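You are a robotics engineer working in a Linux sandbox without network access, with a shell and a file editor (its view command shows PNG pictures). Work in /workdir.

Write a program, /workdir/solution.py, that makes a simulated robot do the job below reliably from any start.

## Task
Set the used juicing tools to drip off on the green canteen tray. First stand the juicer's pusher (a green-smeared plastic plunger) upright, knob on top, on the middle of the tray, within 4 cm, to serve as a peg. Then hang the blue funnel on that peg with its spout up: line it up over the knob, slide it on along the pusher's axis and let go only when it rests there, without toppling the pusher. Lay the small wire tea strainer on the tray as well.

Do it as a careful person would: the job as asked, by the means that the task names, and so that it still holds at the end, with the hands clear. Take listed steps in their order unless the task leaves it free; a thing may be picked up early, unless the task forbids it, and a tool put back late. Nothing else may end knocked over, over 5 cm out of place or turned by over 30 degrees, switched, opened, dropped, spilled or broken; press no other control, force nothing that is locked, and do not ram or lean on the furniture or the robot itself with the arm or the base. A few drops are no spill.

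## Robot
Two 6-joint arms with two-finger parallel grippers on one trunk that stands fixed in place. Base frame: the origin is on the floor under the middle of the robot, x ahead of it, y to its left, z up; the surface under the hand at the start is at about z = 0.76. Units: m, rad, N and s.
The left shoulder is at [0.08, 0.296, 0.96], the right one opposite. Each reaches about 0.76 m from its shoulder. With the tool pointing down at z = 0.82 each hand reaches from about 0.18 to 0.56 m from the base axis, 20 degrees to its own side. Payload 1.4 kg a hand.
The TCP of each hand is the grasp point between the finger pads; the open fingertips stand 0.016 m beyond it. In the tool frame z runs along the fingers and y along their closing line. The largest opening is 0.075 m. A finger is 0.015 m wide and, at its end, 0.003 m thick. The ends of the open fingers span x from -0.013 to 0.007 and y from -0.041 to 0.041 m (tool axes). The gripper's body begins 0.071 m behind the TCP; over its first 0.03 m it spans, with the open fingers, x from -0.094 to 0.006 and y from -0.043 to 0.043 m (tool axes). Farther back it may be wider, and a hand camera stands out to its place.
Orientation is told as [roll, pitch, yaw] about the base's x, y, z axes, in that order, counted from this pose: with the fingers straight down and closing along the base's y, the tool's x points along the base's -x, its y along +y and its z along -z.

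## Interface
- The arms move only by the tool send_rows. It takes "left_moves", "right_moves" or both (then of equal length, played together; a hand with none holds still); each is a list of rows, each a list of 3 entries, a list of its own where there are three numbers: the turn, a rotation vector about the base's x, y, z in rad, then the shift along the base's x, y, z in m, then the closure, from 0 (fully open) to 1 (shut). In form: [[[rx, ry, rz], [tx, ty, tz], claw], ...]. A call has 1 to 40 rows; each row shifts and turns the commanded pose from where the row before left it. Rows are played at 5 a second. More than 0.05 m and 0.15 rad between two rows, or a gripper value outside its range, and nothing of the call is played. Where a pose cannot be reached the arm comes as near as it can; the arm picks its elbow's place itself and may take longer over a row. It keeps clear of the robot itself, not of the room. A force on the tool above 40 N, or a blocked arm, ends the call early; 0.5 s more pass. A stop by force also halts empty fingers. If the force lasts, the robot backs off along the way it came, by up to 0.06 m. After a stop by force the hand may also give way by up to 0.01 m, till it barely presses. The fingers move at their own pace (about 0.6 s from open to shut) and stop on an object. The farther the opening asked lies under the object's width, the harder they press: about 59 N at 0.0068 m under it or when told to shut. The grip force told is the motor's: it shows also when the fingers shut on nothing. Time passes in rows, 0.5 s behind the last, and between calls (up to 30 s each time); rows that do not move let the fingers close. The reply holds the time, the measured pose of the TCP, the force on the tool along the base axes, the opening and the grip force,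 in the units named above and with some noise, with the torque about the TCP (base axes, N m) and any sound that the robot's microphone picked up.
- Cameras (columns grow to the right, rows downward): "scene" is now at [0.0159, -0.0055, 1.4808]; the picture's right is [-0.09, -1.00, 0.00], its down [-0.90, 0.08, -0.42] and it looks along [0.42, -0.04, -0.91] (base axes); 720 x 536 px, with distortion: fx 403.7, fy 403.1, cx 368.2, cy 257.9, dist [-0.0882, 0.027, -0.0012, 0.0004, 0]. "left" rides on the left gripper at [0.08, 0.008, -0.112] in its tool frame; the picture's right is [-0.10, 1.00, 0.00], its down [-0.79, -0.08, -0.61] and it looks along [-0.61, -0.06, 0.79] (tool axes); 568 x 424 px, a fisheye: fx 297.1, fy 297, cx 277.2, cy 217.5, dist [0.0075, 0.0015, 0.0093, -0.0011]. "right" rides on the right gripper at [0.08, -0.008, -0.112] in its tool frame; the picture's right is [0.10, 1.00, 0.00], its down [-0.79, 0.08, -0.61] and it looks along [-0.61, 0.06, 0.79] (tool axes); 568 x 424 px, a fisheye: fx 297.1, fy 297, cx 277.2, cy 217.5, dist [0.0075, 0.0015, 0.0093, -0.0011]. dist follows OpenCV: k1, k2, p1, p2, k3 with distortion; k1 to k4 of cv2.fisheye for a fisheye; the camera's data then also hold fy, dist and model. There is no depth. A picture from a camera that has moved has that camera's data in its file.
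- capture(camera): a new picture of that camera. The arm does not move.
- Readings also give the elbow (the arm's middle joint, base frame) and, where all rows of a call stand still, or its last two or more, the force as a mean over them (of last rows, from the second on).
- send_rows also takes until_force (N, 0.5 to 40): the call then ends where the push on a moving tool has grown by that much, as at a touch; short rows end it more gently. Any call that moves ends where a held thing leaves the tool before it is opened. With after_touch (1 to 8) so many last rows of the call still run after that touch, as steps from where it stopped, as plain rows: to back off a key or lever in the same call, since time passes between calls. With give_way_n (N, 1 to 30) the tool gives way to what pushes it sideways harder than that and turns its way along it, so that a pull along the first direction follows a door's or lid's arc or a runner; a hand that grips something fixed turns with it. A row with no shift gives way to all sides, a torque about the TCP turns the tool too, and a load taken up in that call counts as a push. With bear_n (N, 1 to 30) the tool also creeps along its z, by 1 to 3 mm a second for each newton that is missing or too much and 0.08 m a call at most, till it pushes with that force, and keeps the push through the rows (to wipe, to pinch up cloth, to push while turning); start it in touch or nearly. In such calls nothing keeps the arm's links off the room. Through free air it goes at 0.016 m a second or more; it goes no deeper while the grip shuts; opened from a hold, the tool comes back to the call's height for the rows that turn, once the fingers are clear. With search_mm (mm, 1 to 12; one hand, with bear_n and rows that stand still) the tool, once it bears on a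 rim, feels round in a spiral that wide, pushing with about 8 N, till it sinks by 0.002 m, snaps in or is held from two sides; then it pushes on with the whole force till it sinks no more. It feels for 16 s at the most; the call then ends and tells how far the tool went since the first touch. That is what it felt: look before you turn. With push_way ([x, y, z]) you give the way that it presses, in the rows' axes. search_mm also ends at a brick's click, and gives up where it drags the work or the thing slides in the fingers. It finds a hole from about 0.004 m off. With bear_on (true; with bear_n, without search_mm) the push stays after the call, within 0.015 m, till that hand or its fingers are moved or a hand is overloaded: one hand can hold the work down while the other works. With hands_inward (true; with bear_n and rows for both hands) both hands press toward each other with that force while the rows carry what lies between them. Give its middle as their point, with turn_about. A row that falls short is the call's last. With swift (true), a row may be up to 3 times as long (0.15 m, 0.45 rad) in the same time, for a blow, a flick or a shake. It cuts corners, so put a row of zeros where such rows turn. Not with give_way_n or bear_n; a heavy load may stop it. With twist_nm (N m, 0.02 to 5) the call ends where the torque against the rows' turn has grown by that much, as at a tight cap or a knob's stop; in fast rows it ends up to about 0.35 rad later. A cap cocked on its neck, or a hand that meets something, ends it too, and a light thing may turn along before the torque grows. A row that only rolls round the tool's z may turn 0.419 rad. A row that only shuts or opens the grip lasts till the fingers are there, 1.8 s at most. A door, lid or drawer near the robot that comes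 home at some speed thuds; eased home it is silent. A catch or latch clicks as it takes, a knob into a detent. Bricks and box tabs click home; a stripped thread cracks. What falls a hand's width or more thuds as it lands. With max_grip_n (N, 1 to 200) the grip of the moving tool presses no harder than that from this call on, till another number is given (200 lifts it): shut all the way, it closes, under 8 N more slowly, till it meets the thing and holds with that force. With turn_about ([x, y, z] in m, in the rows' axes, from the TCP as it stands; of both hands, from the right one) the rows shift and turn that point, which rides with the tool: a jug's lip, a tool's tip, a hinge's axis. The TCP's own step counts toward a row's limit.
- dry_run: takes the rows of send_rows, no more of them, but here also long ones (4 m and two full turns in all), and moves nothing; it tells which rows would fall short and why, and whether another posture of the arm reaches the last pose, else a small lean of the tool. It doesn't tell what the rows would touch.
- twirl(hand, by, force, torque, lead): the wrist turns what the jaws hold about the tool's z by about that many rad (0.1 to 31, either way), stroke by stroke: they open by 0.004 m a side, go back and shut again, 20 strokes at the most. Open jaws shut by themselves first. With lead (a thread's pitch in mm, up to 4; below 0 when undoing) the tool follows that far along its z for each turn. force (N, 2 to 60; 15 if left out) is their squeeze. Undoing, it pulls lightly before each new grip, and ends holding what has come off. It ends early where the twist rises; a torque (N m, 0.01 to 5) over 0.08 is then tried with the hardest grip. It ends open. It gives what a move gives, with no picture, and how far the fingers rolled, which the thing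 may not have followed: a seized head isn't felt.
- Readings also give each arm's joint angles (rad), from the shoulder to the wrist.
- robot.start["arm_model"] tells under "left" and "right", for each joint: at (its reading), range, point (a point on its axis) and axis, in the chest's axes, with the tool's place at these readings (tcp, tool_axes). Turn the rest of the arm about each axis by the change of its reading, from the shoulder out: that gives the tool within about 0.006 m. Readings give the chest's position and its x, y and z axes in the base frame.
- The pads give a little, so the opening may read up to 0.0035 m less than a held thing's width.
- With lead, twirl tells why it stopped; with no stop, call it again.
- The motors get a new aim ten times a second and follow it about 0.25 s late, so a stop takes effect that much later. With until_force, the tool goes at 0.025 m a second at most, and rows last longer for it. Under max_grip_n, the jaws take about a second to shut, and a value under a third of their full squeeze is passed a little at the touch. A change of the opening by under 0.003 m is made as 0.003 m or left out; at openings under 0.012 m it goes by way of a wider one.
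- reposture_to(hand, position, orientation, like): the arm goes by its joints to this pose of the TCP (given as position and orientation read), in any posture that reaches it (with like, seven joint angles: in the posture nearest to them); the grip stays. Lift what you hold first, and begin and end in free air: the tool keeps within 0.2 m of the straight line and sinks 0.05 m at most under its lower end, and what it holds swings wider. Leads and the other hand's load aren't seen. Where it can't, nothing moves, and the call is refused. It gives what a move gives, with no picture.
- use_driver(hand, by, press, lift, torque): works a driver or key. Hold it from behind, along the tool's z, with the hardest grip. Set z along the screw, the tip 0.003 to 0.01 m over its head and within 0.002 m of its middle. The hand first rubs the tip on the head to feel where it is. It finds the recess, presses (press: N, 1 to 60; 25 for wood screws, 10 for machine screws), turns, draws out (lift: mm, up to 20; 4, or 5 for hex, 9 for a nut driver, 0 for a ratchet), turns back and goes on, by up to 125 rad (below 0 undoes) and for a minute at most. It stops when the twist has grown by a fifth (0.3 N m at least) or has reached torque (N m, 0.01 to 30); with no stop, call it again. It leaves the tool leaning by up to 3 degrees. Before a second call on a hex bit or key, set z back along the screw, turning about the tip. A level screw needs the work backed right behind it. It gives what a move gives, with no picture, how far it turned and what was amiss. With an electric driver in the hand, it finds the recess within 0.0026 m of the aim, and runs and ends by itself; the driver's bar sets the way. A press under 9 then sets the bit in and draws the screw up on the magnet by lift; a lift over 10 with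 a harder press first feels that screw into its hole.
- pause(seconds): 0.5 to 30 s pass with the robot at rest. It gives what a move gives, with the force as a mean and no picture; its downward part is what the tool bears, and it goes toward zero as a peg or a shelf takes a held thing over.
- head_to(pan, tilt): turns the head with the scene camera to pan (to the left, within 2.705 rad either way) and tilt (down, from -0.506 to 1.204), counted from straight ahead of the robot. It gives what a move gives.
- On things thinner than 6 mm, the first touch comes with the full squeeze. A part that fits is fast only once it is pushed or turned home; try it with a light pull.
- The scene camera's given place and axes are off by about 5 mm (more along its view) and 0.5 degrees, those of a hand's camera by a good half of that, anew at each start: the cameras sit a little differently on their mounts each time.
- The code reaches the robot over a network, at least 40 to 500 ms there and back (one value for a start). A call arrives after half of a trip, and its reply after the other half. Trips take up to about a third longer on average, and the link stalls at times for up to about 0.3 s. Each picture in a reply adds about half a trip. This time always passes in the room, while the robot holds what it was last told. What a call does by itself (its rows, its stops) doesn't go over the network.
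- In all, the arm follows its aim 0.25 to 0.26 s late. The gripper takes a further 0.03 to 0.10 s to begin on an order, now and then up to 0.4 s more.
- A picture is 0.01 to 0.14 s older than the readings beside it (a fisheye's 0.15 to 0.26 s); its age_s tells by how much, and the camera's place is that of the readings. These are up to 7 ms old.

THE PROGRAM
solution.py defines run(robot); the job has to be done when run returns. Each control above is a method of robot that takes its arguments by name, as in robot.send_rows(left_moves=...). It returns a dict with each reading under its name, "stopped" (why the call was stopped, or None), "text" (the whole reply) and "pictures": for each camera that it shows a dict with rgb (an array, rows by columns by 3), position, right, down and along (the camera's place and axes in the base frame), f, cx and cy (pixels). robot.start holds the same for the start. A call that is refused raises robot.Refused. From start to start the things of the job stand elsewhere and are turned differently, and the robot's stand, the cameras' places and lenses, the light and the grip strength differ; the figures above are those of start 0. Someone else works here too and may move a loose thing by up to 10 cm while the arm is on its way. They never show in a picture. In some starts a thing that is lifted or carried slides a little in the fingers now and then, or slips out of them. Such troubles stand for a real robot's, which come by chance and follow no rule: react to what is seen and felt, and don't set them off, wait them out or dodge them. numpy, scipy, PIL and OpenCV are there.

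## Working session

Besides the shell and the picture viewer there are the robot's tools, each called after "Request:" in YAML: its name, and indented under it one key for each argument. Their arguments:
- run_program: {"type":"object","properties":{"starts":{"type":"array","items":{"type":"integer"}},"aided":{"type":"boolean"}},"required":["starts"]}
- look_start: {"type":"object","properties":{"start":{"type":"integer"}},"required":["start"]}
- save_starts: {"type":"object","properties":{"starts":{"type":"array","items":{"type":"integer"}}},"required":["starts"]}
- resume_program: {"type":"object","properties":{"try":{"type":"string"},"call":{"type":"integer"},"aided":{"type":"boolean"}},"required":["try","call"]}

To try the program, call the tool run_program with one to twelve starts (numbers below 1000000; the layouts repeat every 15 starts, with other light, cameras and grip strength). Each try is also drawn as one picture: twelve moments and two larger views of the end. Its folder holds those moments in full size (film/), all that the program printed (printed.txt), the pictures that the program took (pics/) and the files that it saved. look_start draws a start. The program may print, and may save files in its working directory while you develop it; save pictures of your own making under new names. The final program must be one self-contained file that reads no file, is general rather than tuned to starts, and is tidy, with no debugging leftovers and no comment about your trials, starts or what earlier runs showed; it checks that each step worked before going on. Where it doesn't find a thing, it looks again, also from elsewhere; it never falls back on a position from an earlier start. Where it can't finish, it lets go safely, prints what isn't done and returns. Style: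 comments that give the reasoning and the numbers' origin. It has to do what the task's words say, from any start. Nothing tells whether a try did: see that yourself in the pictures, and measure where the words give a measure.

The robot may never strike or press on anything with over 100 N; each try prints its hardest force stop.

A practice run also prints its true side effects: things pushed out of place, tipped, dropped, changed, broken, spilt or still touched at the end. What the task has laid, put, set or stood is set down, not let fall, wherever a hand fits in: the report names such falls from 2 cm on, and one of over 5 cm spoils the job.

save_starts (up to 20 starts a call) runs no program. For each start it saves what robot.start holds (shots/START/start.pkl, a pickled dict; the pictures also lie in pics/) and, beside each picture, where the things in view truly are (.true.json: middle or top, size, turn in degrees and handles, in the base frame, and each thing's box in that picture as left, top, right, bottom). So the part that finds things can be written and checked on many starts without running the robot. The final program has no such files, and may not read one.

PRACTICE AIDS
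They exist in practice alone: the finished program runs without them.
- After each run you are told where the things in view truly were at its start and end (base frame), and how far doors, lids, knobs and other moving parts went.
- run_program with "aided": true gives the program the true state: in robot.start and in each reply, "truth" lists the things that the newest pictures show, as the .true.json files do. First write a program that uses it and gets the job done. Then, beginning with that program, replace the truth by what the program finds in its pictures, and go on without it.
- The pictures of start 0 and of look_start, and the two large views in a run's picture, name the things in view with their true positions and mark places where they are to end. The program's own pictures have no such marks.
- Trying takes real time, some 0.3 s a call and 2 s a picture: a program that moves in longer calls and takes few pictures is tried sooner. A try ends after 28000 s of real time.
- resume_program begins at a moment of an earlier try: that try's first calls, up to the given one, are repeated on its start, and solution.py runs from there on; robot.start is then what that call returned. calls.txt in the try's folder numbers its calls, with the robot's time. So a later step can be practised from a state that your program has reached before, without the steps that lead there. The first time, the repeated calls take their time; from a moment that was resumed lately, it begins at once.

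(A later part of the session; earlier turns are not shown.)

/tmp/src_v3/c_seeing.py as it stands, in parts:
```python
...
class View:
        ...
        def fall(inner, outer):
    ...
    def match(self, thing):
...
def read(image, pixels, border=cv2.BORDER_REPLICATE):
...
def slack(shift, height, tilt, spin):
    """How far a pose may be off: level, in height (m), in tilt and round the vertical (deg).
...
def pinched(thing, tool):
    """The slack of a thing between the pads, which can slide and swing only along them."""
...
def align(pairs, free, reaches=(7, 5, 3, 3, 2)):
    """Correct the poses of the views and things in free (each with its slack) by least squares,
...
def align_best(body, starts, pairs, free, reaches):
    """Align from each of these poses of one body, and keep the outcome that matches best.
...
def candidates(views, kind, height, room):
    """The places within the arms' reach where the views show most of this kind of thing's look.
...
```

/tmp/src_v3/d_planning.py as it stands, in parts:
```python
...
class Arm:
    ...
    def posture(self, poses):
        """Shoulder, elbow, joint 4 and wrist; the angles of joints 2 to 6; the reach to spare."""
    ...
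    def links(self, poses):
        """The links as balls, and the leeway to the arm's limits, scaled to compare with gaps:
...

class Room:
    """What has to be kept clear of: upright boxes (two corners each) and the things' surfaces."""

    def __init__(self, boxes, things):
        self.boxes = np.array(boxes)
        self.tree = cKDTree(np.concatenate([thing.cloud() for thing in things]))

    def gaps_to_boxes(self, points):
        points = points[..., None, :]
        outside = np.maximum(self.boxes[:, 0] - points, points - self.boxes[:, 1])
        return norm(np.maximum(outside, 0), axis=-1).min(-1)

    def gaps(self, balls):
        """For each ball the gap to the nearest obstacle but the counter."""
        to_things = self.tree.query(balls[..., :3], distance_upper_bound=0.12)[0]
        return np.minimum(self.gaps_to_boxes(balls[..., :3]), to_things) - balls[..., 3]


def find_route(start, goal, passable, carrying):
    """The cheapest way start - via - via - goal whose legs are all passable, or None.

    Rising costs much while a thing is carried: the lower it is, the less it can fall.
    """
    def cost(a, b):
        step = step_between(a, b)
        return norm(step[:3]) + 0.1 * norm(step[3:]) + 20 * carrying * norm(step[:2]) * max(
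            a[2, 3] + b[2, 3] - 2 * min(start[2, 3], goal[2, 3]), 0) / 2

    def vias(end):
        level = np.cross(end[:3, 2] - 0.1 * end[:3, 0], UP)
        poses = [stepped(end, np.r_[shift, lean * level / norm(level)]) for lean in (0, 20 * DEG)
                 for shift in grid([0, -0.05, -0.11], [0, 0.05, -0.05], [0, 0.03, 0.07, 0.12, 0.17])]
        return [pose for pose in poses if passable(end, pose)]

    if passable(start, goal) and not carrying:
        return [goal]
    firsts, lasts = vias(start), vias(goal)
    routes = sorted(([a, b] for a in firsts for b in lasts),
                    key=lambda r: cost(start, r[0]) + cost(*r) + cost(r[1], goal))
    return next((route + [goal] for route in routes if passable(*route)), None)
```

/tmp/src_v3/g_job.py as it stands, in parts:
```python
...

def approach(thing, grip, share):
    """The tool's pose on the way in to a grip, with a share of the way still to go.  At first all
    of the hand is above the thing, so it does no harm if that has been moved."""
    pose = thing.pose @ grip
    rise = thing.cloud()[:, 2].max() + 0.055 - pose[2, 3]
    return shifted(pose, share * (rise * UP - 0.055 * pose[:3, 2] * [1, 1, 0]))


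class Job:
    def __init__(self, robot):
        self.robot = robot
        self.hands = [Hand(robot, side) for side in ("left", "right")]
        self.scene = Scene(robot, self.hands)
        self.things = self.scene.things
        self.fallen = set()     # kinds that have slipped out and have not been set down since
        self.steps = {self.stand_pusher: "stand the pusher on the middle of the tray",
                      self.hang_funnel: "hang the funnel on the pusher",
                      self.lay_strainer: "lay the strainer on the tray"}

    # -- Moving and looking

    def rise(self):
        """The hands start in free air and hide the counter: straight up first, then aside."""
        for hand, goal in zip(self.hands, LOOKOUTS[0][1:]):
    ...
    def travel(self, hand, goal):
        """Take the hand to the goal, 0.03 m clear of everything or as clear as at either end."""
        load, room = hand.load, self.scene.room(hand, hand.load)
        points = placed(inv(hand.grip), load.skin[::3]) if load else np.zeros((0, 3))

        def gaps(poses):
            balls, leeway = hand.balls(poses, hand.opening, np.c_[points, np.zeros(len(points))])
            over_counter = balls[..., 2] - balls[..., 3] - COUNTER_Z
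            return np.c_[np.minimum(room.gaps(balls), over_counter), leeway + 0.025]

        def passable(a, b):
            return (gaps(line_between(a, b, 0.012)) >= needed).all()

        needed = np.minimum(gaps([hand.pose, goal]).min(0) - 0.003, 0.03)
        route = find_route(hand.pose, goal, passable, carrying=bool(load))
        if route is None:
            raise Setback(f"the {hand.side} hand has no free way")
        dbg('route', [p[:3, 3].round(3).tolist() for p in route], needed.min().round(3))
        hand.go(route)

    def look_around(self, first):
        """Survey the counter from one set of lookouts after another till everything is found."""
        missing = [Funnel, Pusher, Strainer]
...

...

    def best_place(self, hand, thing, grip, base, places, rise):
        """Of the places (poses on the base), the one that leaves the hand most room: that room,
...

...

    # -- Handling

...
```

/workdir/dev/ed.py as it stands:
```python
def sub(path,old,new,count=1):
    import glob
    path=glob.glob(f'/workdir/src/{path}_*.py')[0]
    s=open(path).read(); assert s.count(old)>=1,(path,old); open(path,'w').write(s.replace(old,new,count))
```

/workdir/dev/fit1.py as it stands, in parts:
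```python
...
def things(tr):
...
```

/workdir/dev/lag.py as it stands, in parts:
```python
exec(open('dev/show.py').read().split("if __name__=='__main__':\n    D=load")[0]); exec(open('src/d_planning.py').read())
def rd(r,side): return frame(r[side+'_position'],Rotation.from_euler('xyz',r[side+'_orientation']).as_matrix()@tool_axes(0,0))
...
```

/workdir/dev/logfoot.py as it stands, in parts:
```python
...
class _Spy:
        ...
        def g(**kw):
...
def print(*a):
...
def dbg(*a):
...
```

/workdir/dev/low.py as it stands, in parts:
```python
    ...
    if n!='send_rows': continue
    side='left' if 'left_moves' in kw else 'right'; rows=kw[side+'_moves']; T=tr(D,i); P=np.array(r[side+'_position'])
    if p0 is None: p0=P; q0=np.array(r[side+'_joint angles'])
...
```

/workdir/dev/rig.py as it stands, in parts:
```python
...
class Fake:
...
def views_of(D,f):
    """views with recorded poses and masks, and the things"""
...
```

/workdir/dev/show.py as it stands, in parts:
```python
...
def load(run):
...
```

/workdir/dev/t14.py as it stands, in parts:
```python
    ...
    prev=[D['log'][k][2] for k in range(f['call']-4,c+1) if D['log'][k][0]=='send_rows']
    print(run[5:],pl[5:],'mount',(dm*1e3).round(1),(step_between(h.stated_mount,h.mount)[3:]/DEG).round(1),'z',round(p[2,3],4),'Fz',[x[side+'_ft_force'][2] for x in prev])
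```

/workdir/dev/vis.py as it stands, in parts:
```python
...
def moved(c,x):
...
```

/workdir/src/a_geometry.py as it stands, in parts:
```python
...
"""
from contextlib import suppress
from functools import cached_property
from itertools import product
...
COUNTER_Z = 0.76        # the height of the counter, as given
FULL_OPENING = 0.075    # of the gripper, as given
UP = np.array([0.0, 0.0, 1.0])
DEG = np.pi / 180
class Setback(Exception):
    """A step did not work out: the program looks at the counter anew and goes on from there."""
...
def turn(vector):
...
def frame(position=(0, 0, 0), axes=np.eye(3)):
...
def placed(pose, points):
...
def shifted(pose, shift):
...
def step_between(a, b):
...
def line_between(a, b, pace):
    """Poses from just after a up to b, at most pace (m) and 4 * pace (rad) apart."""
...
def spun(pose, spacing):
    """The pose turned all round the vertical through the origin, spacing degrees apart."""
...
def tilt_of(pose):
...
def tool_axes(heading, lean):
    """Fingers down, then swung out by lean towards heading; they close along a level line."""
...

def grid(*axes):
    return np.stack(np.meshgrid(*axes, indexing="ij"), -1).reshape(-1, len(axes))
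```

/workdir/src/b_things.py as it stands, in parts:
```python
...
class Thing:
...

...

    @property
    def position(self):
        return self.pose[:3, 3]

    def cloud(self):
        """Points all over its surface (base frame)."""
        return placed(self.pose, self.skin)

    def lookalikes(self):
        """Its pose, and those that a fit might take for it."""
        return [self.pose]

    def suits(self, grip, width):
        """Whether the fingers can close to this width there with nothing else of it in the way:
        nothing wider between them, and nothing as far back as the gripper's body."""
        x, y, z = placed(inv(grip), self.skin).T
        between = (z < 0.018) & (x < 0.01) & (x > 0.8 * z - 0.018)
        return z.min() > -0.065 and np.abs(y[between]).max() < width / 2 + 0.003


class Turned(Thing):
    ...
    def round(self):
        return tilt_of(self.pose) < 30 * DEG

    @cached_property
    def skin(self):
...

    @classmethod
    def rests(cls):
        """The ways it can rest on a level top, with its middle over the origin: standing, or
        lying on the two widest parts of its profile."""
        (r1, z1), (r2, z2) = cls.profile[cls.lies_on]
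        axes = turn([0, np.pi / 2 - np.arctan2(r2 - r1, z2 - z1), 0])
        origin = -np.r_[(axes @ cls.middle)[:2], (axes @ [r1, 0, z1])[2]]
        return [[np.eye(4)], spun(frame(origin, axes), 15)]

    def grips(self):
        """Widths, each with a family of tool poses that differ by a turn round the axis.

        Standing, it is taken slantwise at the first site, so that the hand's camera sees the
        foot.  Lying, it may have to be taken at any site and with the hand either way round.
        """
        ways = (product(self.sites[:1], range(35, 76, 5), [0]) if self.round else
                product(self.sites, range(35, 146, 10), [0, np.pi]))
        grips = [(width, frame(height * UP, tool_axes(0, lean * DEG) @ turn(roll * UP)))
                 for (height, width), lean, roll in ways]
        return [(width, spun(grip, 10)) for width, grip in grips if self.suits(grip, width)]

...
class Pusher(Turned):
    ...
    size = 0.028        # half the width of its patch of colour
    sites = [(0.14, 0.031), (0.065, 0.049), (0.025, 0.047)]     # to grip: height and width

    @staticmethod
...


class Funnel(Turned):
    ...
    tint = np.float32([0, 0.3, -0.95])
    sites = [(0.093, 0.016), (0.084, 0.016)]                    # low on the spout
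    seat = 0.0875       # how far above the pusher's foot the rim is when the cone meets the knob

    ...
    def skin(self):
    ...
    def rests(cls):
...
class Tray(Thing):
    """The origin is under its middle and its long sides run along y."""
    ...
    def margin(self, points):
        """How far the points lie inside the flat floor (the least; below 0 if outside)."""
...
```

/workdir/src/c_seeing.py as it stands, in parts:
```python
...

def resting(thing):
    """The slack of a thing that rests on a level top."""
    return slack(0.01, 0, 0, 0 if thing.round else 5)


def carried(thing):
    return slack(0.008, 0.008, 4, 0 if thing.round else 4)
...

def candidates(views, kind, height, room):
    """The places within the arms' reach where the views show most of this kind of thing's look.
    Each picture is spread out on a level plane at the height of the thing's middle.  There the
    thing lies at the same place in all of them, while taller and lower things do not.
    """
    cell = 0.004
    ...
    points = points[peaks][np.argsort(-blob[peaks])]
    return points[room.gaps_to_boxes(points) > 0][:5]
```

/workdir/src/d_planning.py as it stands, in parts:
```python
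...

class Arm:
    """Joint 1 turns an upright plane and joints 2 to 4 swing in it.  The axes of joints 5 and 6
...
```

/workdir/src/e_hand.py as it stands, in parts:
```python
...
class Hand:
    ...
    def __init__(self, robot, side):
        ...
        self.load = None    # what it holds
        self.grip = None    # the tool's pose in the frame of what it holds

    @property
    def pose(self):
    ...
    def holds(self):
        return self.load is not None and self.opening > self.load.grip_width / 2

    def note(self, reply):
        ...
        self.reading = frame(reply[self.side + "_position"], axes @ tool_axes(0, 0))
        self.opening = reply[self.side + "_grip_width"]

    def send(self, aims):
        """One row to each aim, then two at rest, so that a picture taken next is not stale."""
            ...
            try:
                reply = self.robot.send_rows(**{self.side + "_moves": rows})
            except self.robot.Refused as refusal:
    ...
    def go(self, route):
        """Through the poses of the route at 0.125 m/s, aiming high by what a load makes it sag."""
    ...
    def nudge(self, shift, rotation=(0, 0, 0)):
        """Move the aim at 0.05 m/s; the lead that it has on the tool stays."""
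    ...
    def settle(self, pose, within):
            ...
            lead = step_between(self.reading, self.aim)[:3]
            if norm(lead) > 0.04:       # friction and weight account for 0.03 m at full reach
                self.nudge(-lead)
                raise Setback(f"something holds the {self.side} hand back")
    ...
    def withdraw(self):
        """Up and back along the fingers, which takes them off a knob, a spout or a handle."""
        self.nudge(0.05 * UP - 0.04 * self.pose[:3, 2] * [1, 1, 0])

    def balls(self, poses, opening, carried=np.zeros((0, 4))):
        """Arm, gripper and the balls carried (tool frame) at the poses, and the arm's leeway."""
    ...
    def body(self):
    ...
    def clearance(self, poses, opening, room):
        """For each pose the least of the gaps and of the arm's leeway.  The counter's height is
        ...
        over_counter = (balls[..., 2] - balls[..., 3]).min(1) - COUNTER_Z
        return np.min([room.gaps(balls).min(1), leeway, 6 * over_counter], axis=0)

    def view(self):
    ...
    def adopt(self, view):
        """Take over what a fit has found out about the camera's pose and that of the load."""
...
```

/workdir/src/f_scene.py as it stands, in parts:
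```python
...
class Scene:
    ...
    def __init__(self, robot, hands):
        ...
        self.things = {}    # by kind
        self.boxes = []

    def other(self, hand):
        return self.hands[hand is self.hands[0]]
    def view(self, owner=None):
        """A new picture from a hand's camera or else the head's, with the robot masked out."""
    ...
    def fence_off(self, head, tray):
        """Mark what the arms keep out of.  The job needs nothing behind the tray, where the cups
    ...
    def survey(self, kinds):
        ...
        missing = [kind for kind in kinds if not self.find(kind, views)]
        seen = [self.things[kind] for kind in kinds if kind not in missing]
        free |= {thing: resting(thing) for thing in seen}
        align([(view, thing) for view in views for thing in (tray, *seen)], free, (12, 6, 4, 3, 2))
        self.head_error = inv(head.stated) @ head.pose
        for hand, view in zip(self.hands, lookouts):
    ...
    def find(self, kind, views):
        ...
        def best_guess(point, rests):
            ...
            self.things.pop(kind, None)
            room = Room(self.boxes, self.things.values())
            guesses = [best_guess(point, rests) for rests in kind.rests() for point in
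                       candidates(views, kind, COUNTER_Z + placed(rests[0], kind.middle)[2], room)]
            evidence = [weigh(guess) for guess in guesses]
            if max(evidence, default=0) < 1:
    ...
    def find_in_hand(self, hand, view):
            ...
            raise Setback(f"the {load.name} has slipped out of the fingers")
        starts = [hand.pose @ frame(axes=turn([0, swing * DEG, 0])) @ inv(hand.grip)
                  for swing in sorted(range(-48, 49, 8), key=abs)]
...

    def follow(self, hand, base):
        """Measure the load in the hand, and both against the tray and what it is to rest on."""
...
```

```bash
cd /workdir && python3 - <<'E'
exec(open('/workdir/dev/ed.py').read())
sub('a','from contextlib import suppress\n','from collections import namedtuple\nfrom contextlib import suppress\n')
sub('b','''        nothing wider between them, and nothing as far back as the gripper's body."""
        x, y, z = placed(inv(grip), self.skin).T
        between = (z < 0.018) & (x < 0.01) & (x > 0.8 * z - 0.018)
        return z.min() > -0.065 and np.abs(y[between]).max() < width / 2 + 0.003
''','''        nothing wider between them, and nothing as far back as the gripper's body or camera."""
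        x, y, z = placed(inv(grip), self.skin).T
        between = (z < 0.018) & (x < 0.01) & (x > 0.8 * z - 0.018)      # see Fingers
        return (np.abs(y[between]).max() < width / 2 + 0.003
                and (z > np.where(x < 0.01, -0.065, -0.085)).all())
''')
sub('b','''    def grips(self):
        """Widths, each with a family of tool poses that differ by a turn round the axis.

        Standing, it is taken slantwise at the first site, so that the hand's camera sees the
        foot.  Lying, it may have to be taken at any site and with the hand either way round.
        """
        ways = (product(self.sites[:1], range(35, 76, 5), [0]) if self.round else
                product(self.sites, range(35, 146, 10), [0, np.pi]))
''','''    def grips(self, place):
        """The ways to take it to such a place: widths, each with a family of tool poses that
        differ by a turn round the axis.

        Upright, it is held at the first site, from which the fingers can leave upwards.  Taking
        it slantwise lets the hand's camera see its foot.  Lying, it is taken any way that works.
        """
        sites = self.sites[:1] if type(self)(place).round else self.sites
        ways = (product(sites, range(35, 76, 5), [0]) if self.round else
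                product(sites, range(35, 146, 10), [0, np.pi]))
''')
sub('b','''    sites = [(0.093, 0.016), (0.084, 0.016)]                    # low on the spout
''','''    sites = [(0.093, 0.016)]    # low on the spout
''')
sub('b','''    def grips(self):
        """From above,''','''    def grips(self, place):
        """From above,''')
sub('d','''class Arm:''','''def opening_for(width):
    """The fingers come in with 14 mm to spare on either side."""
    return min(width + 0.028, FULL_OPENING)


def backed_off(poses, up, back):
    """The tool's poses moved up and back, though never across the fingers: what lies between
    them when they are open stays untouched."""
    poses = np.array(poses)
    across, along = poses[..., :3, 1], poses[..., :3, 2]
    way = np.multiply.outer(up, UP) - back * along * [1, 1, 0]
    poses[..., :3, 3] += way - across * (way * across).sum(-1, keepdims=True)
    return poses


class Arm:''')
sub('e','''        self.grip = None    # the tool's pose in the frame of what it holds
''','''        self.grip = None    # the tool's pose in the frame of what it holds
        self.width = None   # of what it holds, at the grip
''')
sub('e','self.opening > self.load.grip_width / 2','self.opening > self.width / 2')
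sub('e','''        self.nudge(0.05 * UP - 0.04 * self.pose[:3, 2] * [1, 1, 0])
''','''        self.nudge((backed_off(self.pose, 0.05, 0.04) - self.pose)[:3, 3])
''')
sub('g','''def approach(thing, grip, share):
    """The tool's pose on the way in to a grip, with a share of the way still to go.  At first all
    of the hand is above the thing, so it does no harm if that has been moved."""
    pose = thing.pose @ grip
    rise = thing.cloud()[:, 2].max() + 0.055 - pose[2, 3]
    return shifted(pose, share * (rise * UP - 0.055 * pose[:3, 2] * [1, 1, 0]))
''','''Plan = namedtuple("Plan", "worth room hand grip width")


def approach(thing, grips, share):
    """The tool's poses on the way in to grips, with a share of the way still to go.  At first all
    of the hand is above the thing, so it does no harm if that has been moved."""
    poses = thing.pose @ grips
    rise = thing.cloud()[:, 2].max() + 0.055 - poses[..., 2, 3]
    return backed_off(poses, share * rise, share * 0.055)
''')
s=open('src/g_job.py').read()
a=s.index('    def best_place('); b=s.index('    # -- Handling')
s=s[:a]+'''    def best_place(self, hand, thing, grip, width, base, places, rise):
        """Of the places (poses on the base), the one that leaves the hand most room: that room,
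        and the place.  Among equals it is the one that takes the least turning."""
        room = self.scene.room(hand, thing, base if isinstance(base, Pusher) else None)
        poses = base.pose @ np.array(places) @ grip
        clear = np.min([hand.clearance(frame(up * UP) @ poses, opening_for(width), room)
                        for up in (0, rise)], axis=0)
        turning = Rotation.from_matrix(poses[:, :3, :3] @ (thing.pose @ grip)[:3, :3].T)
        best = np.argmax(np.minimum(clear, 0.03) + 0.05 * np.minimum(clear, 0.06)
                         - 0.001 * turning.magnitude())
        return clear[best], places[best]

    def plan(self, thing, base, places, rise):
        """The hand and the grip that leave most room, in taking the thing and in putting it down.

        Room beyond 0.03 m counts little.  Then a steep grip is preferred, one near the thing's
        middle and with that on the camera's side, one not tried there before, and the left hand,
        which leaves the head's view free.
        """
        plans = [Plan(-1, 0, None, None, None)]
        for hand, (width, grips) in product(self.hands, thing.grips(places[0])):
            room, poses = self.scene.room(hand, thing), thing.pose @ grips
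            take = np.min([hand.clearance(approach(thing, grips, share), opening_for(width), room)
                           for share in (0, 1)], axis=0)
            if take.max() > 0:
                put = self.best_place(hand, thing, grips[take.argmax()], width, base, places,
                                      rise)[0]
                middle, least = placed(inv(grips[0]), thing.middle), np.minimum(take, put)
                worth = (np.minimum(least, 0.03) + 0.05 * np.minimum(take, 0.06)
                         + 0.05 * min(put, 0.06) - 0.008 * poses[:, 2, 2] - 0.1 * norm(middle)
                         + 0.008 * (middle[0] > 0) + 0.004 * (hand.side == "left")
                         - sum(0.01 * (norm(poses - pose, axis=(1, 2)) < 0.2) for pose in self.tried))
                plans += [Plan(*each, hand, grip, width)
                          for *each, grip in zip(worth, least, grips) if each[1] > 0]
        return max(plans, key=lambda plan: plan.worth)

'''+s[b:]
s=s.replace('''        self.steps = {''','''        self.tried = []         # the tool's poses at the grips that it has gone for
        self.steps = {''',1)
open('src/g_job.py','w').write(s)
E
cat > dev/cover.py <<'E'
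exec(open('dev/rig.py').read())
import pickle,os
Fake.Refused=Exception
def layouts():
    for run in sorted(glob.glob('runs/007*'))+sorted(glob.glob('runs/008*'))[:3]:
        D=load(run); job,V=views_of(D,D['fits'][0]); job.scene.fence_off(V['scene'],job.things[Tray])
        for h in job.hands: h.reading=h.pose; h.error=np.eye(4)
        yield run[9:],job
def lying_sample(job,kind,start,rng):
    tray=job.things[Tray]
    while True:
        u=0 if rng.random()<.5 else rng.random()
        foot=start*(1-u)+tray.position*u+np.r_[rng.normal(0,.02,2),0]
        rest=kind.rests()[1][rng.integers(24)]; axis=rest[:3,2]*[1,1,0]
        t=kind(shifted(rest,[*(foot+(.085+.02 if kind is Pusher else 0)*axis)[:2],COUNTER_Z])); c=t.cloud()
        if tray.margin(c)>-.02: t.pose=shifted(t.pose,.004*UP)
        room=Room(job.scene.boxes,[x for k,x in job.things.items() if k not in(kind,Tray)])
        boxes=Room(np.array(job.scene.boxes)+[[.02,.02,0],[-.02,-.02,0]],[tray])
        if boxes.gaps_to_boxes(c).min()<=0 or room.tree.query(c)[0].min()<.004: continue
        while boxes.tree.query(t.cloud())[0].min()<.005: t.pose=shifted(t.pose,.004*UP)
        return t
if __name__=='__main__':
    rng=np.random.default_rng(0); N=int(sys.argv[1]); rows=[]
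    for name,job in layouts():
        tray=job.things[Tray]; start=job.things[Pusher].position.copy()
        up=spun(frame(Tray.floor*UP),10)
        rest=Pusher.rests()[1]
        lay=[shifted(r,.004*UP)@s for r in rest[::4] for s in spun(np.eye(4),20)]
        for n in range(N):
            t=job.things[Pusher]=lying_sample(job,Pusher,start,rng); t0=time.time()
            d=job.plan(t,tray,up,.035); t1=time.time(); r=job.plan(t,tray,lay,.035); t2=time.time()
            f=job.things.pop(Funnel); r2=job.plan(t,tray,lay,.035) if r.room<.01 else r; job.things[Funnel]=f
            m=placed(t.pose,t.middle)
            rows.append((d.room,r.room,r2.room))
            if max(d.room,r.room)<.008: print(name,m.round(2),(m-tray.position)[:2].round(2),round(np.arctan2(t.pose[1,2],t.pose[0,2])/DEG),np.round(rows[-1],3),round(t1-t0,1),round(t2-t1,1))
    R=np.array(rows)
    for th in(0,.005,.01,.02): print(th,(R>th).mean(0).round(2))
E
time python3 dev/cover.py 8
```

```text
start16 [0.76 0.19 0.79] [0.32 0.28] -30 [0.    0.003 0.003] 0.3 1.1
start16 [0.62 0.21 0.79] [0.17 0.3 ] 90 [0.    0.007 0.007] 0.3 1.4
start16 [0.73 0.3  0.79] [0.29 0.39] 75 [0 0 0] 0.3 1.1
start16 [0.64 0.14 0.79] [0.2  0.23] -120 [0 0 0] 0.3 1.1
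start16 [0.78 0.18 0.79] [0.34 0.27] -15 [0.    0.007 0.007] 0.3 1.1
start16 [0.74 0.31 0.79] [0.3 0.4] 60 [0 0 0] 0.2 1.1
start17 [0.75 0.19 0.79] [0.27 0.32] 0 [0.    0.002 0.021] 0.3 1.2
start18 [0.62 0.23 0.79] [0.14 0.37] 135 [0 0 0] 0.3 1.1
start18 [0.79 0.2  0.79] [0.31 0.34] 15 [0. 0. 0.] 0.2 1.1
start18 [0.66 0.07 0.82] [0.18 0.21] -105 [0.003 0.005 0.005] 0.4 2.2
start19 [0.63 0.1  0.79] [0.19 0.24] -105 [0.    0.002 0.002] 0.3 1.2
start21 [0.84 0.19 0.79] [0.36 0.27] -15 [0 0 0] 0.2 1.0
start21 [0.77 0.29 0.79] [0.28 0.38] 60 [0 0 0] 0.2 1.0
start24 [0.62 0.05 0.79] [0.23 0.24] 15 [0 0 0] 0.2 1.0
start24 [ 0.55 -0.05  0.82] [0.16 0.13] -90 [0.007 0.007 0.007] 0.4 2.3
start25 [0.7  0.33 0.79] [0.29 0.42] 75 [0 0 0] 0.2 1.0
start26 [0.79 0.14 0.79] [0.35 0.28] -15 [0 0 0] 0.2 0.9
start27 [0.67 0.19 0.79] [0.19 0.38] 30 [0.    0.    0.013] 0.3 1.1
start27 [0.72 0.15 0.79] [0.23 0.35] 15 [0.    0.005 0.016] 0.2 1.2
start27 [0.59 0.18 0.79] [0.11 0.37] 90 [0 0 0] 0.3 1.2
start28 [0.72 0.1  0.79] [0.29 0.23] -15 [0.    0.002 0.004] 0.3 1.1
start28 [0.74 0.1  0.79] [0.31 0.24] -15 [0.    0.005 0.005] 0.2 1.1
start28 [0.62 0.04 0.82] [0.18 0.18] -105 [0.007 0.007 0.007] 0.5 2.0
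start29 [0.67 0.3  0.79] [0.28 0.44] 60 [0 0 0] 0.2 1.0
0 [0.58 0.91 0.91]
0.005 [0.54 0.83 0.86]
0.01 [0.47 0.78 0.82]
0.02 [0.3  0.58 0.61]
real	4m49.239s
user	4m43.962s
sys	0m2.469s
```

```bash
cd /workdir && python3 - <<'E'
exec(open('dev/rig.py').read())
for run in sorted(glob.glob('runs/00[789]*')):
    D=load(run); F=[]
    for i,(n,kw,r) in enumerate(D['log']):
        if n=='send_rows':
            s='left' if 'left_moves' in kw else 'right'; F.append((round(norm(r[s+'_ft_force'])),i))
    print(run[5:].replace('_start','_'),sorted(F)[::-1][:3],end=' | ')
D=load('runs/009_start46')
f=D['fits'][18]; job,V=views_of(D,f); j0,V0=views_of(D,D['fits'][0]); j0.scene.fence_off(V0['scene'],j0.things[Tray]); job.scene.boxes=j0.scene.boxes
h=job.hands[0]; s=job.things[Strainer]; h.load=s; h.grip=inv(s.pose)@h.pose; h.opening=.017
h.reading=shifted(h.reading,.07*UP); s.pose=shifted(s.pose,.07*UP)
goal=shifted(job.things[Tray].pose@frame([-.015,.135,.004],turn(-2.356*UP)),.065*UP)@h.grip
print();print(h.pose.round(2),goal.round(2))
P=np.array(line_between(h.pose,goal,.03)); print((h.arm.posture(P)[1]/DEG).round(),h.arm.links(P)[1].round(3))
room=job.scene.room(h,s)
for up in (0,.07,.17):
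  for dx in (0,-.05,-.11):
    P=np.array(line_between(shifted(h.pose,[dx,0,up]),shifted(goal,[dx,0,up]),.012)); b,l=h.balls(P,.017,np.c_[placed(inv(h.grip),s.skin[::3]),np.zeros(len(s.skin[::3]))]); g=room.gaps(b); print(up,dx,g.min().round(3),np.unravel_index(g.argmin(),g.shape),g.shape,l.min().round(3))
E
```

```text
007_15 [(7, 144), (6, 87), (6, 83)] | 007_16 [(11, 87), (7, 151), (7, 16)] | 007_17 [(12, 199), (11, 198), (10, 200)] | 007_18 [(14, 136), (13, 137), (13, 133)] | 007_19 [(7, 165), (7, 161), (6, 197)] | 007_20 [(10, 129), (10, 128), (10, 126)] | 007_21 [(10, 118), (9, 291), (9, 191)] | 007_22 [(20, 252), (20, 250), (19, 251)] | 007_23 [(9, 34), (7, 64), (7, 38)] | 007_24 [(18, 187), (18, 186), (18, 185)] | 007_25 [(8, 151), (7, 16), (6, 84)] | 007_26 [(8, 167), (8, 166), (7, 217)] | 008_27 [(11, 71), (7, 27), (7, 22)] | 008_28 [(13, 233), (13, 196), (12, 194)] | 008_29 [(29, 171), (27, 170), (26, 172)] | 008_30 [(8, 26), (6, 141), (6, 75)] | 008_31 [(7, 136), (7, 125), (7, 69)] | 008_32 [(9, 160), (8, 164), (8, 23)] | 008_33 [(12, 67), (8, 18), (7, 167)] | 008_34 [(7, 161), (7, 155), (7, 151)] | 008_35 [(12, 14), (7, 23), (6, 143)] | 008_36 [(10, 27), (8, 20), (7, 139)] | 008_37 [(12, 181), (12, 180), (11, 179)] | 008_38 [(7, 27), (6, 139), (6, 109)] | 009_28 [(8, 110), (7, 27), (7, 23)] | 009_37 [(6, 199), (6, 107), (6, 80)] | 009_39 [(7, 32), (6, 147), (6, 130)] | 009_40 [(36, 166), (34, 129), (31, 165)] | 009_41 [(7, 137), (7, 25), (6, 81)] | 009_42 [(8, 149), (8, 22), (7, 148)] | 009_43 [(7, 75), (7, 28), (6, 151)] | 009_44 [(7, 84), (7, 22), (7, 21)] | 009_45 [(7, 133), (7, 74), (6, 164)] | 009_46 [(11, 219), (10, 55), (9, 151)] | 009_47 [(8, 86), (6, 80), (6, 76)] | 009_48 [(7, 74), (7, 73), (7, 68)] | 
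[[ 0.12 -0.99  0.02  0.3 ]
 [-0.98 -0.12 -0.18  0.34]
 [ 0.18  0.   -0.98  0.85]
 [ 0.    0.    0.    1.  ]] [[ 0.73  0.67  0.13  0.4 ]
 [ 0.66 -0.74  0.11 -0.  ]
 [ 0.18  0.   -0.98  0.85]
 [ 0.    0.    0.    1.  ]]
[[-86. 120.  58. -10.  81.]
 [-89. 123.  56. -10.  92.]
 [-91. 125.  53. -10. 104.]
 [-93. 127.  51.  -9. 116.]
 [-94. 129.  50.  -8. 129.]
 [-95. 129.  48.  -7. 142.]
 [-94. 129.  47.  -5. 155.]
 [-93. 128.  46.  -3. 167.]
 [-91. 126.  45.  -0. 179.]
 [-88. 123.  45.   2. 169.]
 [-84. 119.  46.   4. 158.]
 [-81. 114.  48.   5. 147.]
 [-76. 109.  50.   7. 137.]
 [-72. 103.  52.   8. 128.]
 [-67.  96.  56.   9. 119.]
 [-62.  89.  60.   9. 110.]
 [-57.  80.  64.  10. 102.]
 [-51.  71.  69.  10.  94.]
 [-45.  60.  75.  10.  87.]] [ 0.064  0.045  0.025  0.003 -0.019 -0.041 -0.064 -0.086 -0.107 -0.089 -0.07  -0.051 -0.034 -0.018 -0.002  0.013  0.028  0.041  0.034]
0 0 0.02 (np.int64(14), np.int64(46)) (46, 74) -0.107
0 -0.05 0.048 (np.int64(27), np.int64(69)) (46, 74) -0.108
0 -0.11 0.024 (np.int64(0), np.int64(26)) (46, 74) -0.105
0.07 0 0.032 (np.int64(7), np.int64(31)) (46, 74) -0.107
0.07 -0.05 0.073 (np.int64(18), np.int64(59)) (46, 74) -0.108
0.07 -0.11 0.053 (np.int64(9), np.int64(51)) (46, 74) -0.105
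0.17 0 0.059 (np.int64(4), np.int64(34)) (46, 74) -0.107
0.17 -0.05 0.088 (np.int64(45), np.int64(17)) (46, 74) -0.108
0.17 -0.11 0.078 (np.int64(45), np.int64(17)) (46, 74) -0.105
```

```bash
cd /workdir && python3 - <<'E'
exec(open('/workdir/dev/ed.py').read())
# ---- things
sub('b','''        grips = [(width, frame(height * UP, tool_axes(0, lean * DEG) @ turn(roll * UP)))
                 for (height, width), lean, roll in ways]
''','''        grips = [(width, frame(height * UP, tool_axes(0, lean * DEG))
                  @ frame(-short * UP, turn(roll * UP)))
                 for (height, width, short), lean, roll in ways]
''')
sub('b','''    sites = [(0.14, 0.031), (0.065, 0.049), (0.025, 0.047)]     # to grip: height and width
''','''    # Where to grip: the height, the width there, and how far the TCP stops short of the axis.
    # A shallow grip lets the hand roll to the side without a fingertip meeting the counter.
    sites = [(0.14, 0.031, 0), (0.065, 0.049, 0), (0.065, 0.049, 0.008), (0.02, 0.047, 0.008)]
''')
sub('b','''    sites = [(0.093, 0.016)]    # low on the spout
''','''    sites = [(0.093, 0.016, 0), (0.093, 0.016, 0.006)]          # low on the spout
''')
sub('b','''    @classmethod
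    def rests(cls):
        return super().rests() + [[frame((Tray.floor + cls.seat) * UP)]]
''','''    @classmethod
    def rests(cls):
        return super().rests() + [[frame((Tray.floor + cls.seat) * UP)]]

    @property
    def lift(self):
        return 0.09 if self.hangs else super().lift     # the knob reaches 0.06 m into it
''')
sub('b','''    def lookalikes(self):
        """Its pose, and those that a fit might take for it."""
''','''    @property
    def toppled(self):
        return tilt_of(self.pose) > 30 * DEG

    def lookalikes(self):
        """Its pose, and those that a fit might take for it."""
''')
sub('b','''        return tilt_of(self.pose) < 30 * DEG
''','''        return not self.toppled
''')
sub('b','''        sites = self.sites[:1] if type(self)(place).round else self.sites
''','''        sites = self.sites if type(self)(place).toppled else self.sites[:1]
''')
# ---- seeing
sub('c','''def resting(thing):
    """The slack of a thing that rests on a level top."""
    return slack(0.01, 0, 0, 0 if thing.round else 5)


''','')
sub('c','''def candidates(views, kind, height, room):''','''def candidates(views, kind, height, boxes):''')
sub('c','''    thing lies at the same place in all of them, while taller and lower things do not.
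''','''    thing lies at the same place in all of them, while taller and lower things do not.  Places
    deep in the boxes are left out.
''')
sub('c','''    return points[room.gaps_to_boxes(points) > 0][:5]
''','''    cores = np.array(boxes) + [[0.05, 0.05, 0], [-0.05, -0.05, 0]]
    return points[gaps_to_boxes(points, cores) > 0][:6]
''')
sub('a','''def grid(*axes):''','''def gaps_to_boxes(points, boxes):
    """For each point the distance to the nearest of the upright boxes (two corners each)."""
    points = points[..., None, :]
    outside = np.maximum(boxes[:, 0] - points, points - boxes[:, 1])
    return norm(np.maximum(outside, 0), axis=-1).min(-1)


def grid(*axes):''')
# ---- planning
sub('d','''    """The fingers come in with 14 mm to spare on either side."""
    return min(width + 0.028, FULL_OPENING)
''','''    """The fingers come in with 14 mm to spare on either side, or 10 mm round a thick body."""
    return min(width + 0.028, 0.069)
''')
s=open('src/d_planning.py').read()
a=s.index('class Room:')
s=s[:a]+'''class Room:
    """What has to be kept clear of: upright boxes and the surfaces of things."""

    def __init__(self, boxes, things):
        self.boxes = np.array(boxes)
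        self.tree = cKDTree(np.concatenate([thing.cloud() for thing in things]))

    def gaps(self, points):
        """For each point the gap to the nearest obstacle but the counter."""
        to_things = self.tree.query(points, distance_upper_bound=0.12)[0]
        return np.minimum(gaps_to_boxes(points, self.boxes), to_things)


def find_route(start, goal, passable, carrying):
    """The cheapest way start - via - via - goal whose legs are all passable, or None.

    The vias lie above the ends or nearer to the robot.  There the tool keeps its orientation, or
    leans farther out, or points ahead, from where the wrist turns either way within its range.
    Height costs much while a thing is carried: the lower it is, the less it can fall.
    """
    def cost(a, b):
        way, turning = (b - a)[..., :3, 3], norm((b - a)[..., :3, :3], axis=(-2, -1))
        height = np.maximum((a + b)[..., 2, 3] / 2 - min(start[2, 3], goal[2, 3]), 0)
        return (norm(way, axis=-1) + 0.07 * turning
                + 20 * carrying * height * norm(way[..., :2], axis=-1))

    def vias(end):
        level = np.cross(end[:3, 2] - 0.1 * end[:3, 0], UP)
        leaned = turn(20 * DEG * level / norm(level)) @ end[:3, :3]
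        shifts = grid([0, -0.05, -0.11], [0, 0.05, -0.05], [0, 0.03, 0.07, 0.12, 0.17])
        poses = [frame(end[:3, 3] + shift, axes) for shift in shifts
                 for axes in (end[:3, :3], leaned, tool_axes(0, 25 * DEG))]
        return np.reshape([pose for pose in poses if passable(end, pose)], (-1, 4, 4))

    if passable(start, goal) and not carrying:
        return [goal]
    firsts, lasts = vias(start), vias(goal)
    costs = cost(start, firsts)[:, None] + cost(firsts[:, None], lasts) + cost(lasts, goal)
    for i, j in zip(*np.unravel_index(np.argsort(costs, axis=None), costs.shape)):
        if passable(firsts[i], lasts[j]):
            return [firsts[i], lasts[j], goal]
    return None


'''
open('src/d_planning.py','w').write(s)
# ---- hand
sub('e','''        self.opening = reply[self.side + "_grip_width"]
''','''        self.opening = reply[self.side + "_grip_width"]
        self.force = norm(reply[self.side + "_ft_force"])
''')
sub('e','''            if norm(lead) > 0.04:       # friction and weight account for 0.03 m at full reach
''','''            # Friction and weight account for up to 0.03 m and 20 N at full reach.
            if norm(lead) > 0.04 or self.force > 25:
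''')
sub('e','''        return np.min([room.gaps(balls).min(1), leeway, 6 * over_counter], axis=0)
''','''        gaps = (room.gaps(balls[..., :3]) - balls[..., 3]).min(1)
        return np.min([gaps, leeway, 6 * over_counter], axis=0)
''')
# ---- scene
sub('f','''        self.boxes = []

''','''        self.fallen = set()     # kinds that have slipped out and have not been set down since
        self.boxes = []

    def resting(self, thing):
        """The slack of a thing at rest: level, unless a fall may have left it askew on something."""
        askew = thing.toppled or type(thing) in self.fallen
        return slack(0.01, 0.008 * askew, 6 * askew, 0 if thing.round else 5)

''')
s=open('src/f_scene.py').read()
s=s.replace('resting(thing)','self.resting(thing)').replace('def self.resting','def resting')
s=s.replace('''        seen = [self.things[kind] for kind in kinds if kind not in missing]
        free |= {thing: self.resting(thing) for thing in seen}
        align([(view, thing) for view in views for thing in (tray, *seen)], free, (12, 6, 4, 3, 2))
''','''        free = {thing: self.resting(thing) for thing in self.things.values()} | free
        align(list(product(views, self.things.values())), free, (12, 6, 4, 3, 2))
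''')
s=s.replace('''            room = Room(self.boxes, self.things.values())
            guesses = [best_guess(point, rests) for rests in kind.rests() for point in
                       candidates(views, kind, COUNTER_Z + placed(rests[0], kind.middle)[2], room)]
''','''            guesses = [best_guess(point, rests) for rests in kind.rests() for point in candidates(
                views, kind, COUNTER_Z + placed(rests[0], kind.middle)[2], self.boxes)]
''')
a=s.index('        starts = [hand.pose @ frame(axes=turn([0, swing'); b=s.index('    def follow')
s=s[:a]+'''        swung = [hand.pose @ frame(axes=turn([0, swing * DEG, 0])) @ inv(hand.grip)
                 for swing in sorted(range(-48, 49, 8), key=abs)]
        for slides in ([0], [0.012, 0.024, 0.036]):     # the long search only if need be
            align_best(load, [shifted(pose, -slide * UP) for slide in slides for pose in swung],
                       [(view, load)], {load: pinched(load, hand.pose)}, (24, 12, 6, 4, 3, 2))
            dbg('in hand', round(view.match(load), 2), 'width', hand.opening, 'slid', (step_between(inv(hand.grip), inv(hand.pose) @ load.pose)[3:] / DEG).round(0), (1000 * (placed(inv(hand.pose) @ load.pose, hand.grip[:3, 3]))).round(0))
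            if view.match(load) > 0.75 * load.sure_match:   # from so near, small faults show
                return hand.adopt(view)
        load.pose = hand.pose @ inv(hand.grip)
        raise Setback(f"the {load.name} does not sit in the fingers as it should")

'''+s[b:]
open('src/f_scene.py','w').write(s)

# ---- job
s=open('src/g_job.py').read()
s=s.replace('''        self.fallen = set()     # kinds that have slipped out and have not been set down since
''','')
s=s.replace('self.fallen','self.scene.fallen')
a=s.index('        def gaps(poses):'); b=s.index('    def look_around')
s=s[:a]+'''        def gaps(poses):
            balls, leeway = hand.balls(poses, hand.opening, np.c_[points, np.zeros(len(points))])
            centres, radii = balls[..., :3], balls[..., 3]
            return np.c_[np.minimum(room.gaps(centres), centres[..., 2] - COUNTER_Z) - radii,
                         leeway + 0.025]

        def passable(a, b):
            return (gaps(line_between(a, b, 0.012)) >= needed).all()

        for margin in (0.03, 0.015):
            needed = np.minimum(gaps([hand.pose, goal]).min(0) - 0.003, margin)
            if route := find_route(hand.pose, goal, passable, carrying=bool(load)):
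                dbg('route', [p[:3, 3].round(3).tolist() for p in route], needed.min().round(3), margin)
                return hand.go(route)
        raise Setback(f"the {hand.side} hand has no free way")

'''+s[b:]
s=s.replace('''"""Take the hand to the goal, 0.03 m clear of everything or as clear as at either end."""''','''"""Take the hand to the goal, a margin clear of everything or as clear as at either end."""''')
s=s.replace('''    def best_place(self, hand''','''    def vacant(self, thing, base, places, margin):
        """Those of the places (poses on the base) where the thing is clear of all others."""
        room = Room(self.scene.boxes, [other for other in self.things.values() if other is not thing
                                       and (other is not base or type(base) is Tray)])
        return [place for place in places
                if room.gaps(placed(base.pose @ place, thing.skin[::4])).min() > margin]

    def best_place(self, hand''',1)
open('src/g_job.py','w').write(s)
E
python3 - <<'E'
import re
s=open('/workdir/dev/cover.py').read()
s=s.replace("boxes.gaps_to_boxes(c).min()","gaps_to_boxes(c,boxes.boxes).min()")
open('/workdir/dev/cover.py','w').write(s)
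E
cd /workdir && time python3 dev/cover.py 8
```

```text
start16 [0.73 0.3  0.79] [0.29 0.39] 75 [0.    0.001 0.001] 0.3 1.6
start16 [0.74 0.31 0.79] [0.3 0.4] 60 [0.    0.002 0.002] 0.3 1.6
start17 [0.75 0.19 0.79] [0.27 0.32] 0 [0.    0.006 0.028] 0.2 1.6
start18 [0.62 0.23 0.79] [0.14 0.37] 135 [0 0 0] 0.3 1.8
start18 [0.79 0.2  0.79] [0.31 0.34] 15 [0.    0.007 0.007] 0.2 1.7
start21 [0.84 0.19 0.79] [0.36 0.27] -15 [0 0 0] 0.3 1.5
start21 [0.77 0.29 0.79] [0.28 0.38] 60 [0 0 0] 0.3 1.6
start24 [ 0.55 -0.05  0.82] [0.16 0.13] -90 [0.007 0.008 0.008] 0.4 3.3
start25 [0.7  0.33 0.79] [0.29 0.42] 75 [0 0 0] 0.3 1.5
start26 [0.79 0.14 0.79] [0.35 0.28] -15 [0.    0.005 0.005] 0.3 1.6
start27 [0.67 0.19 0.79] [0.19 0.38] 30 [0.    0.001 0.021] 0.3 1.7
start27 [0.72 0.15 0.79] [0.23 0.35] 15 [0.    0.005 0.024] 0.2 1.7
start28 [0.74 0.1  0.79] [0.31 0.24] -15 [0.    0.008 0.011] 0.3 1.6
start29 [0.76 0.18 0.79] [0.38 0.31] -15 [0.    0.006 0.006] 0.2 1.5
start29 [0.67 0.3  0.79] [0.28 0.44] 60 [0.    0.004 0.004] 0.2 1.5
0 [0.58 0.97 0.97]
0.005 [0.54 0.92 0.94]
0.01 [0.47 0.83 0.89]
0.02 [0.3  0.7  0.74]
real	6m43.666s
user	6m34.014s
sys	0m5.472s
```

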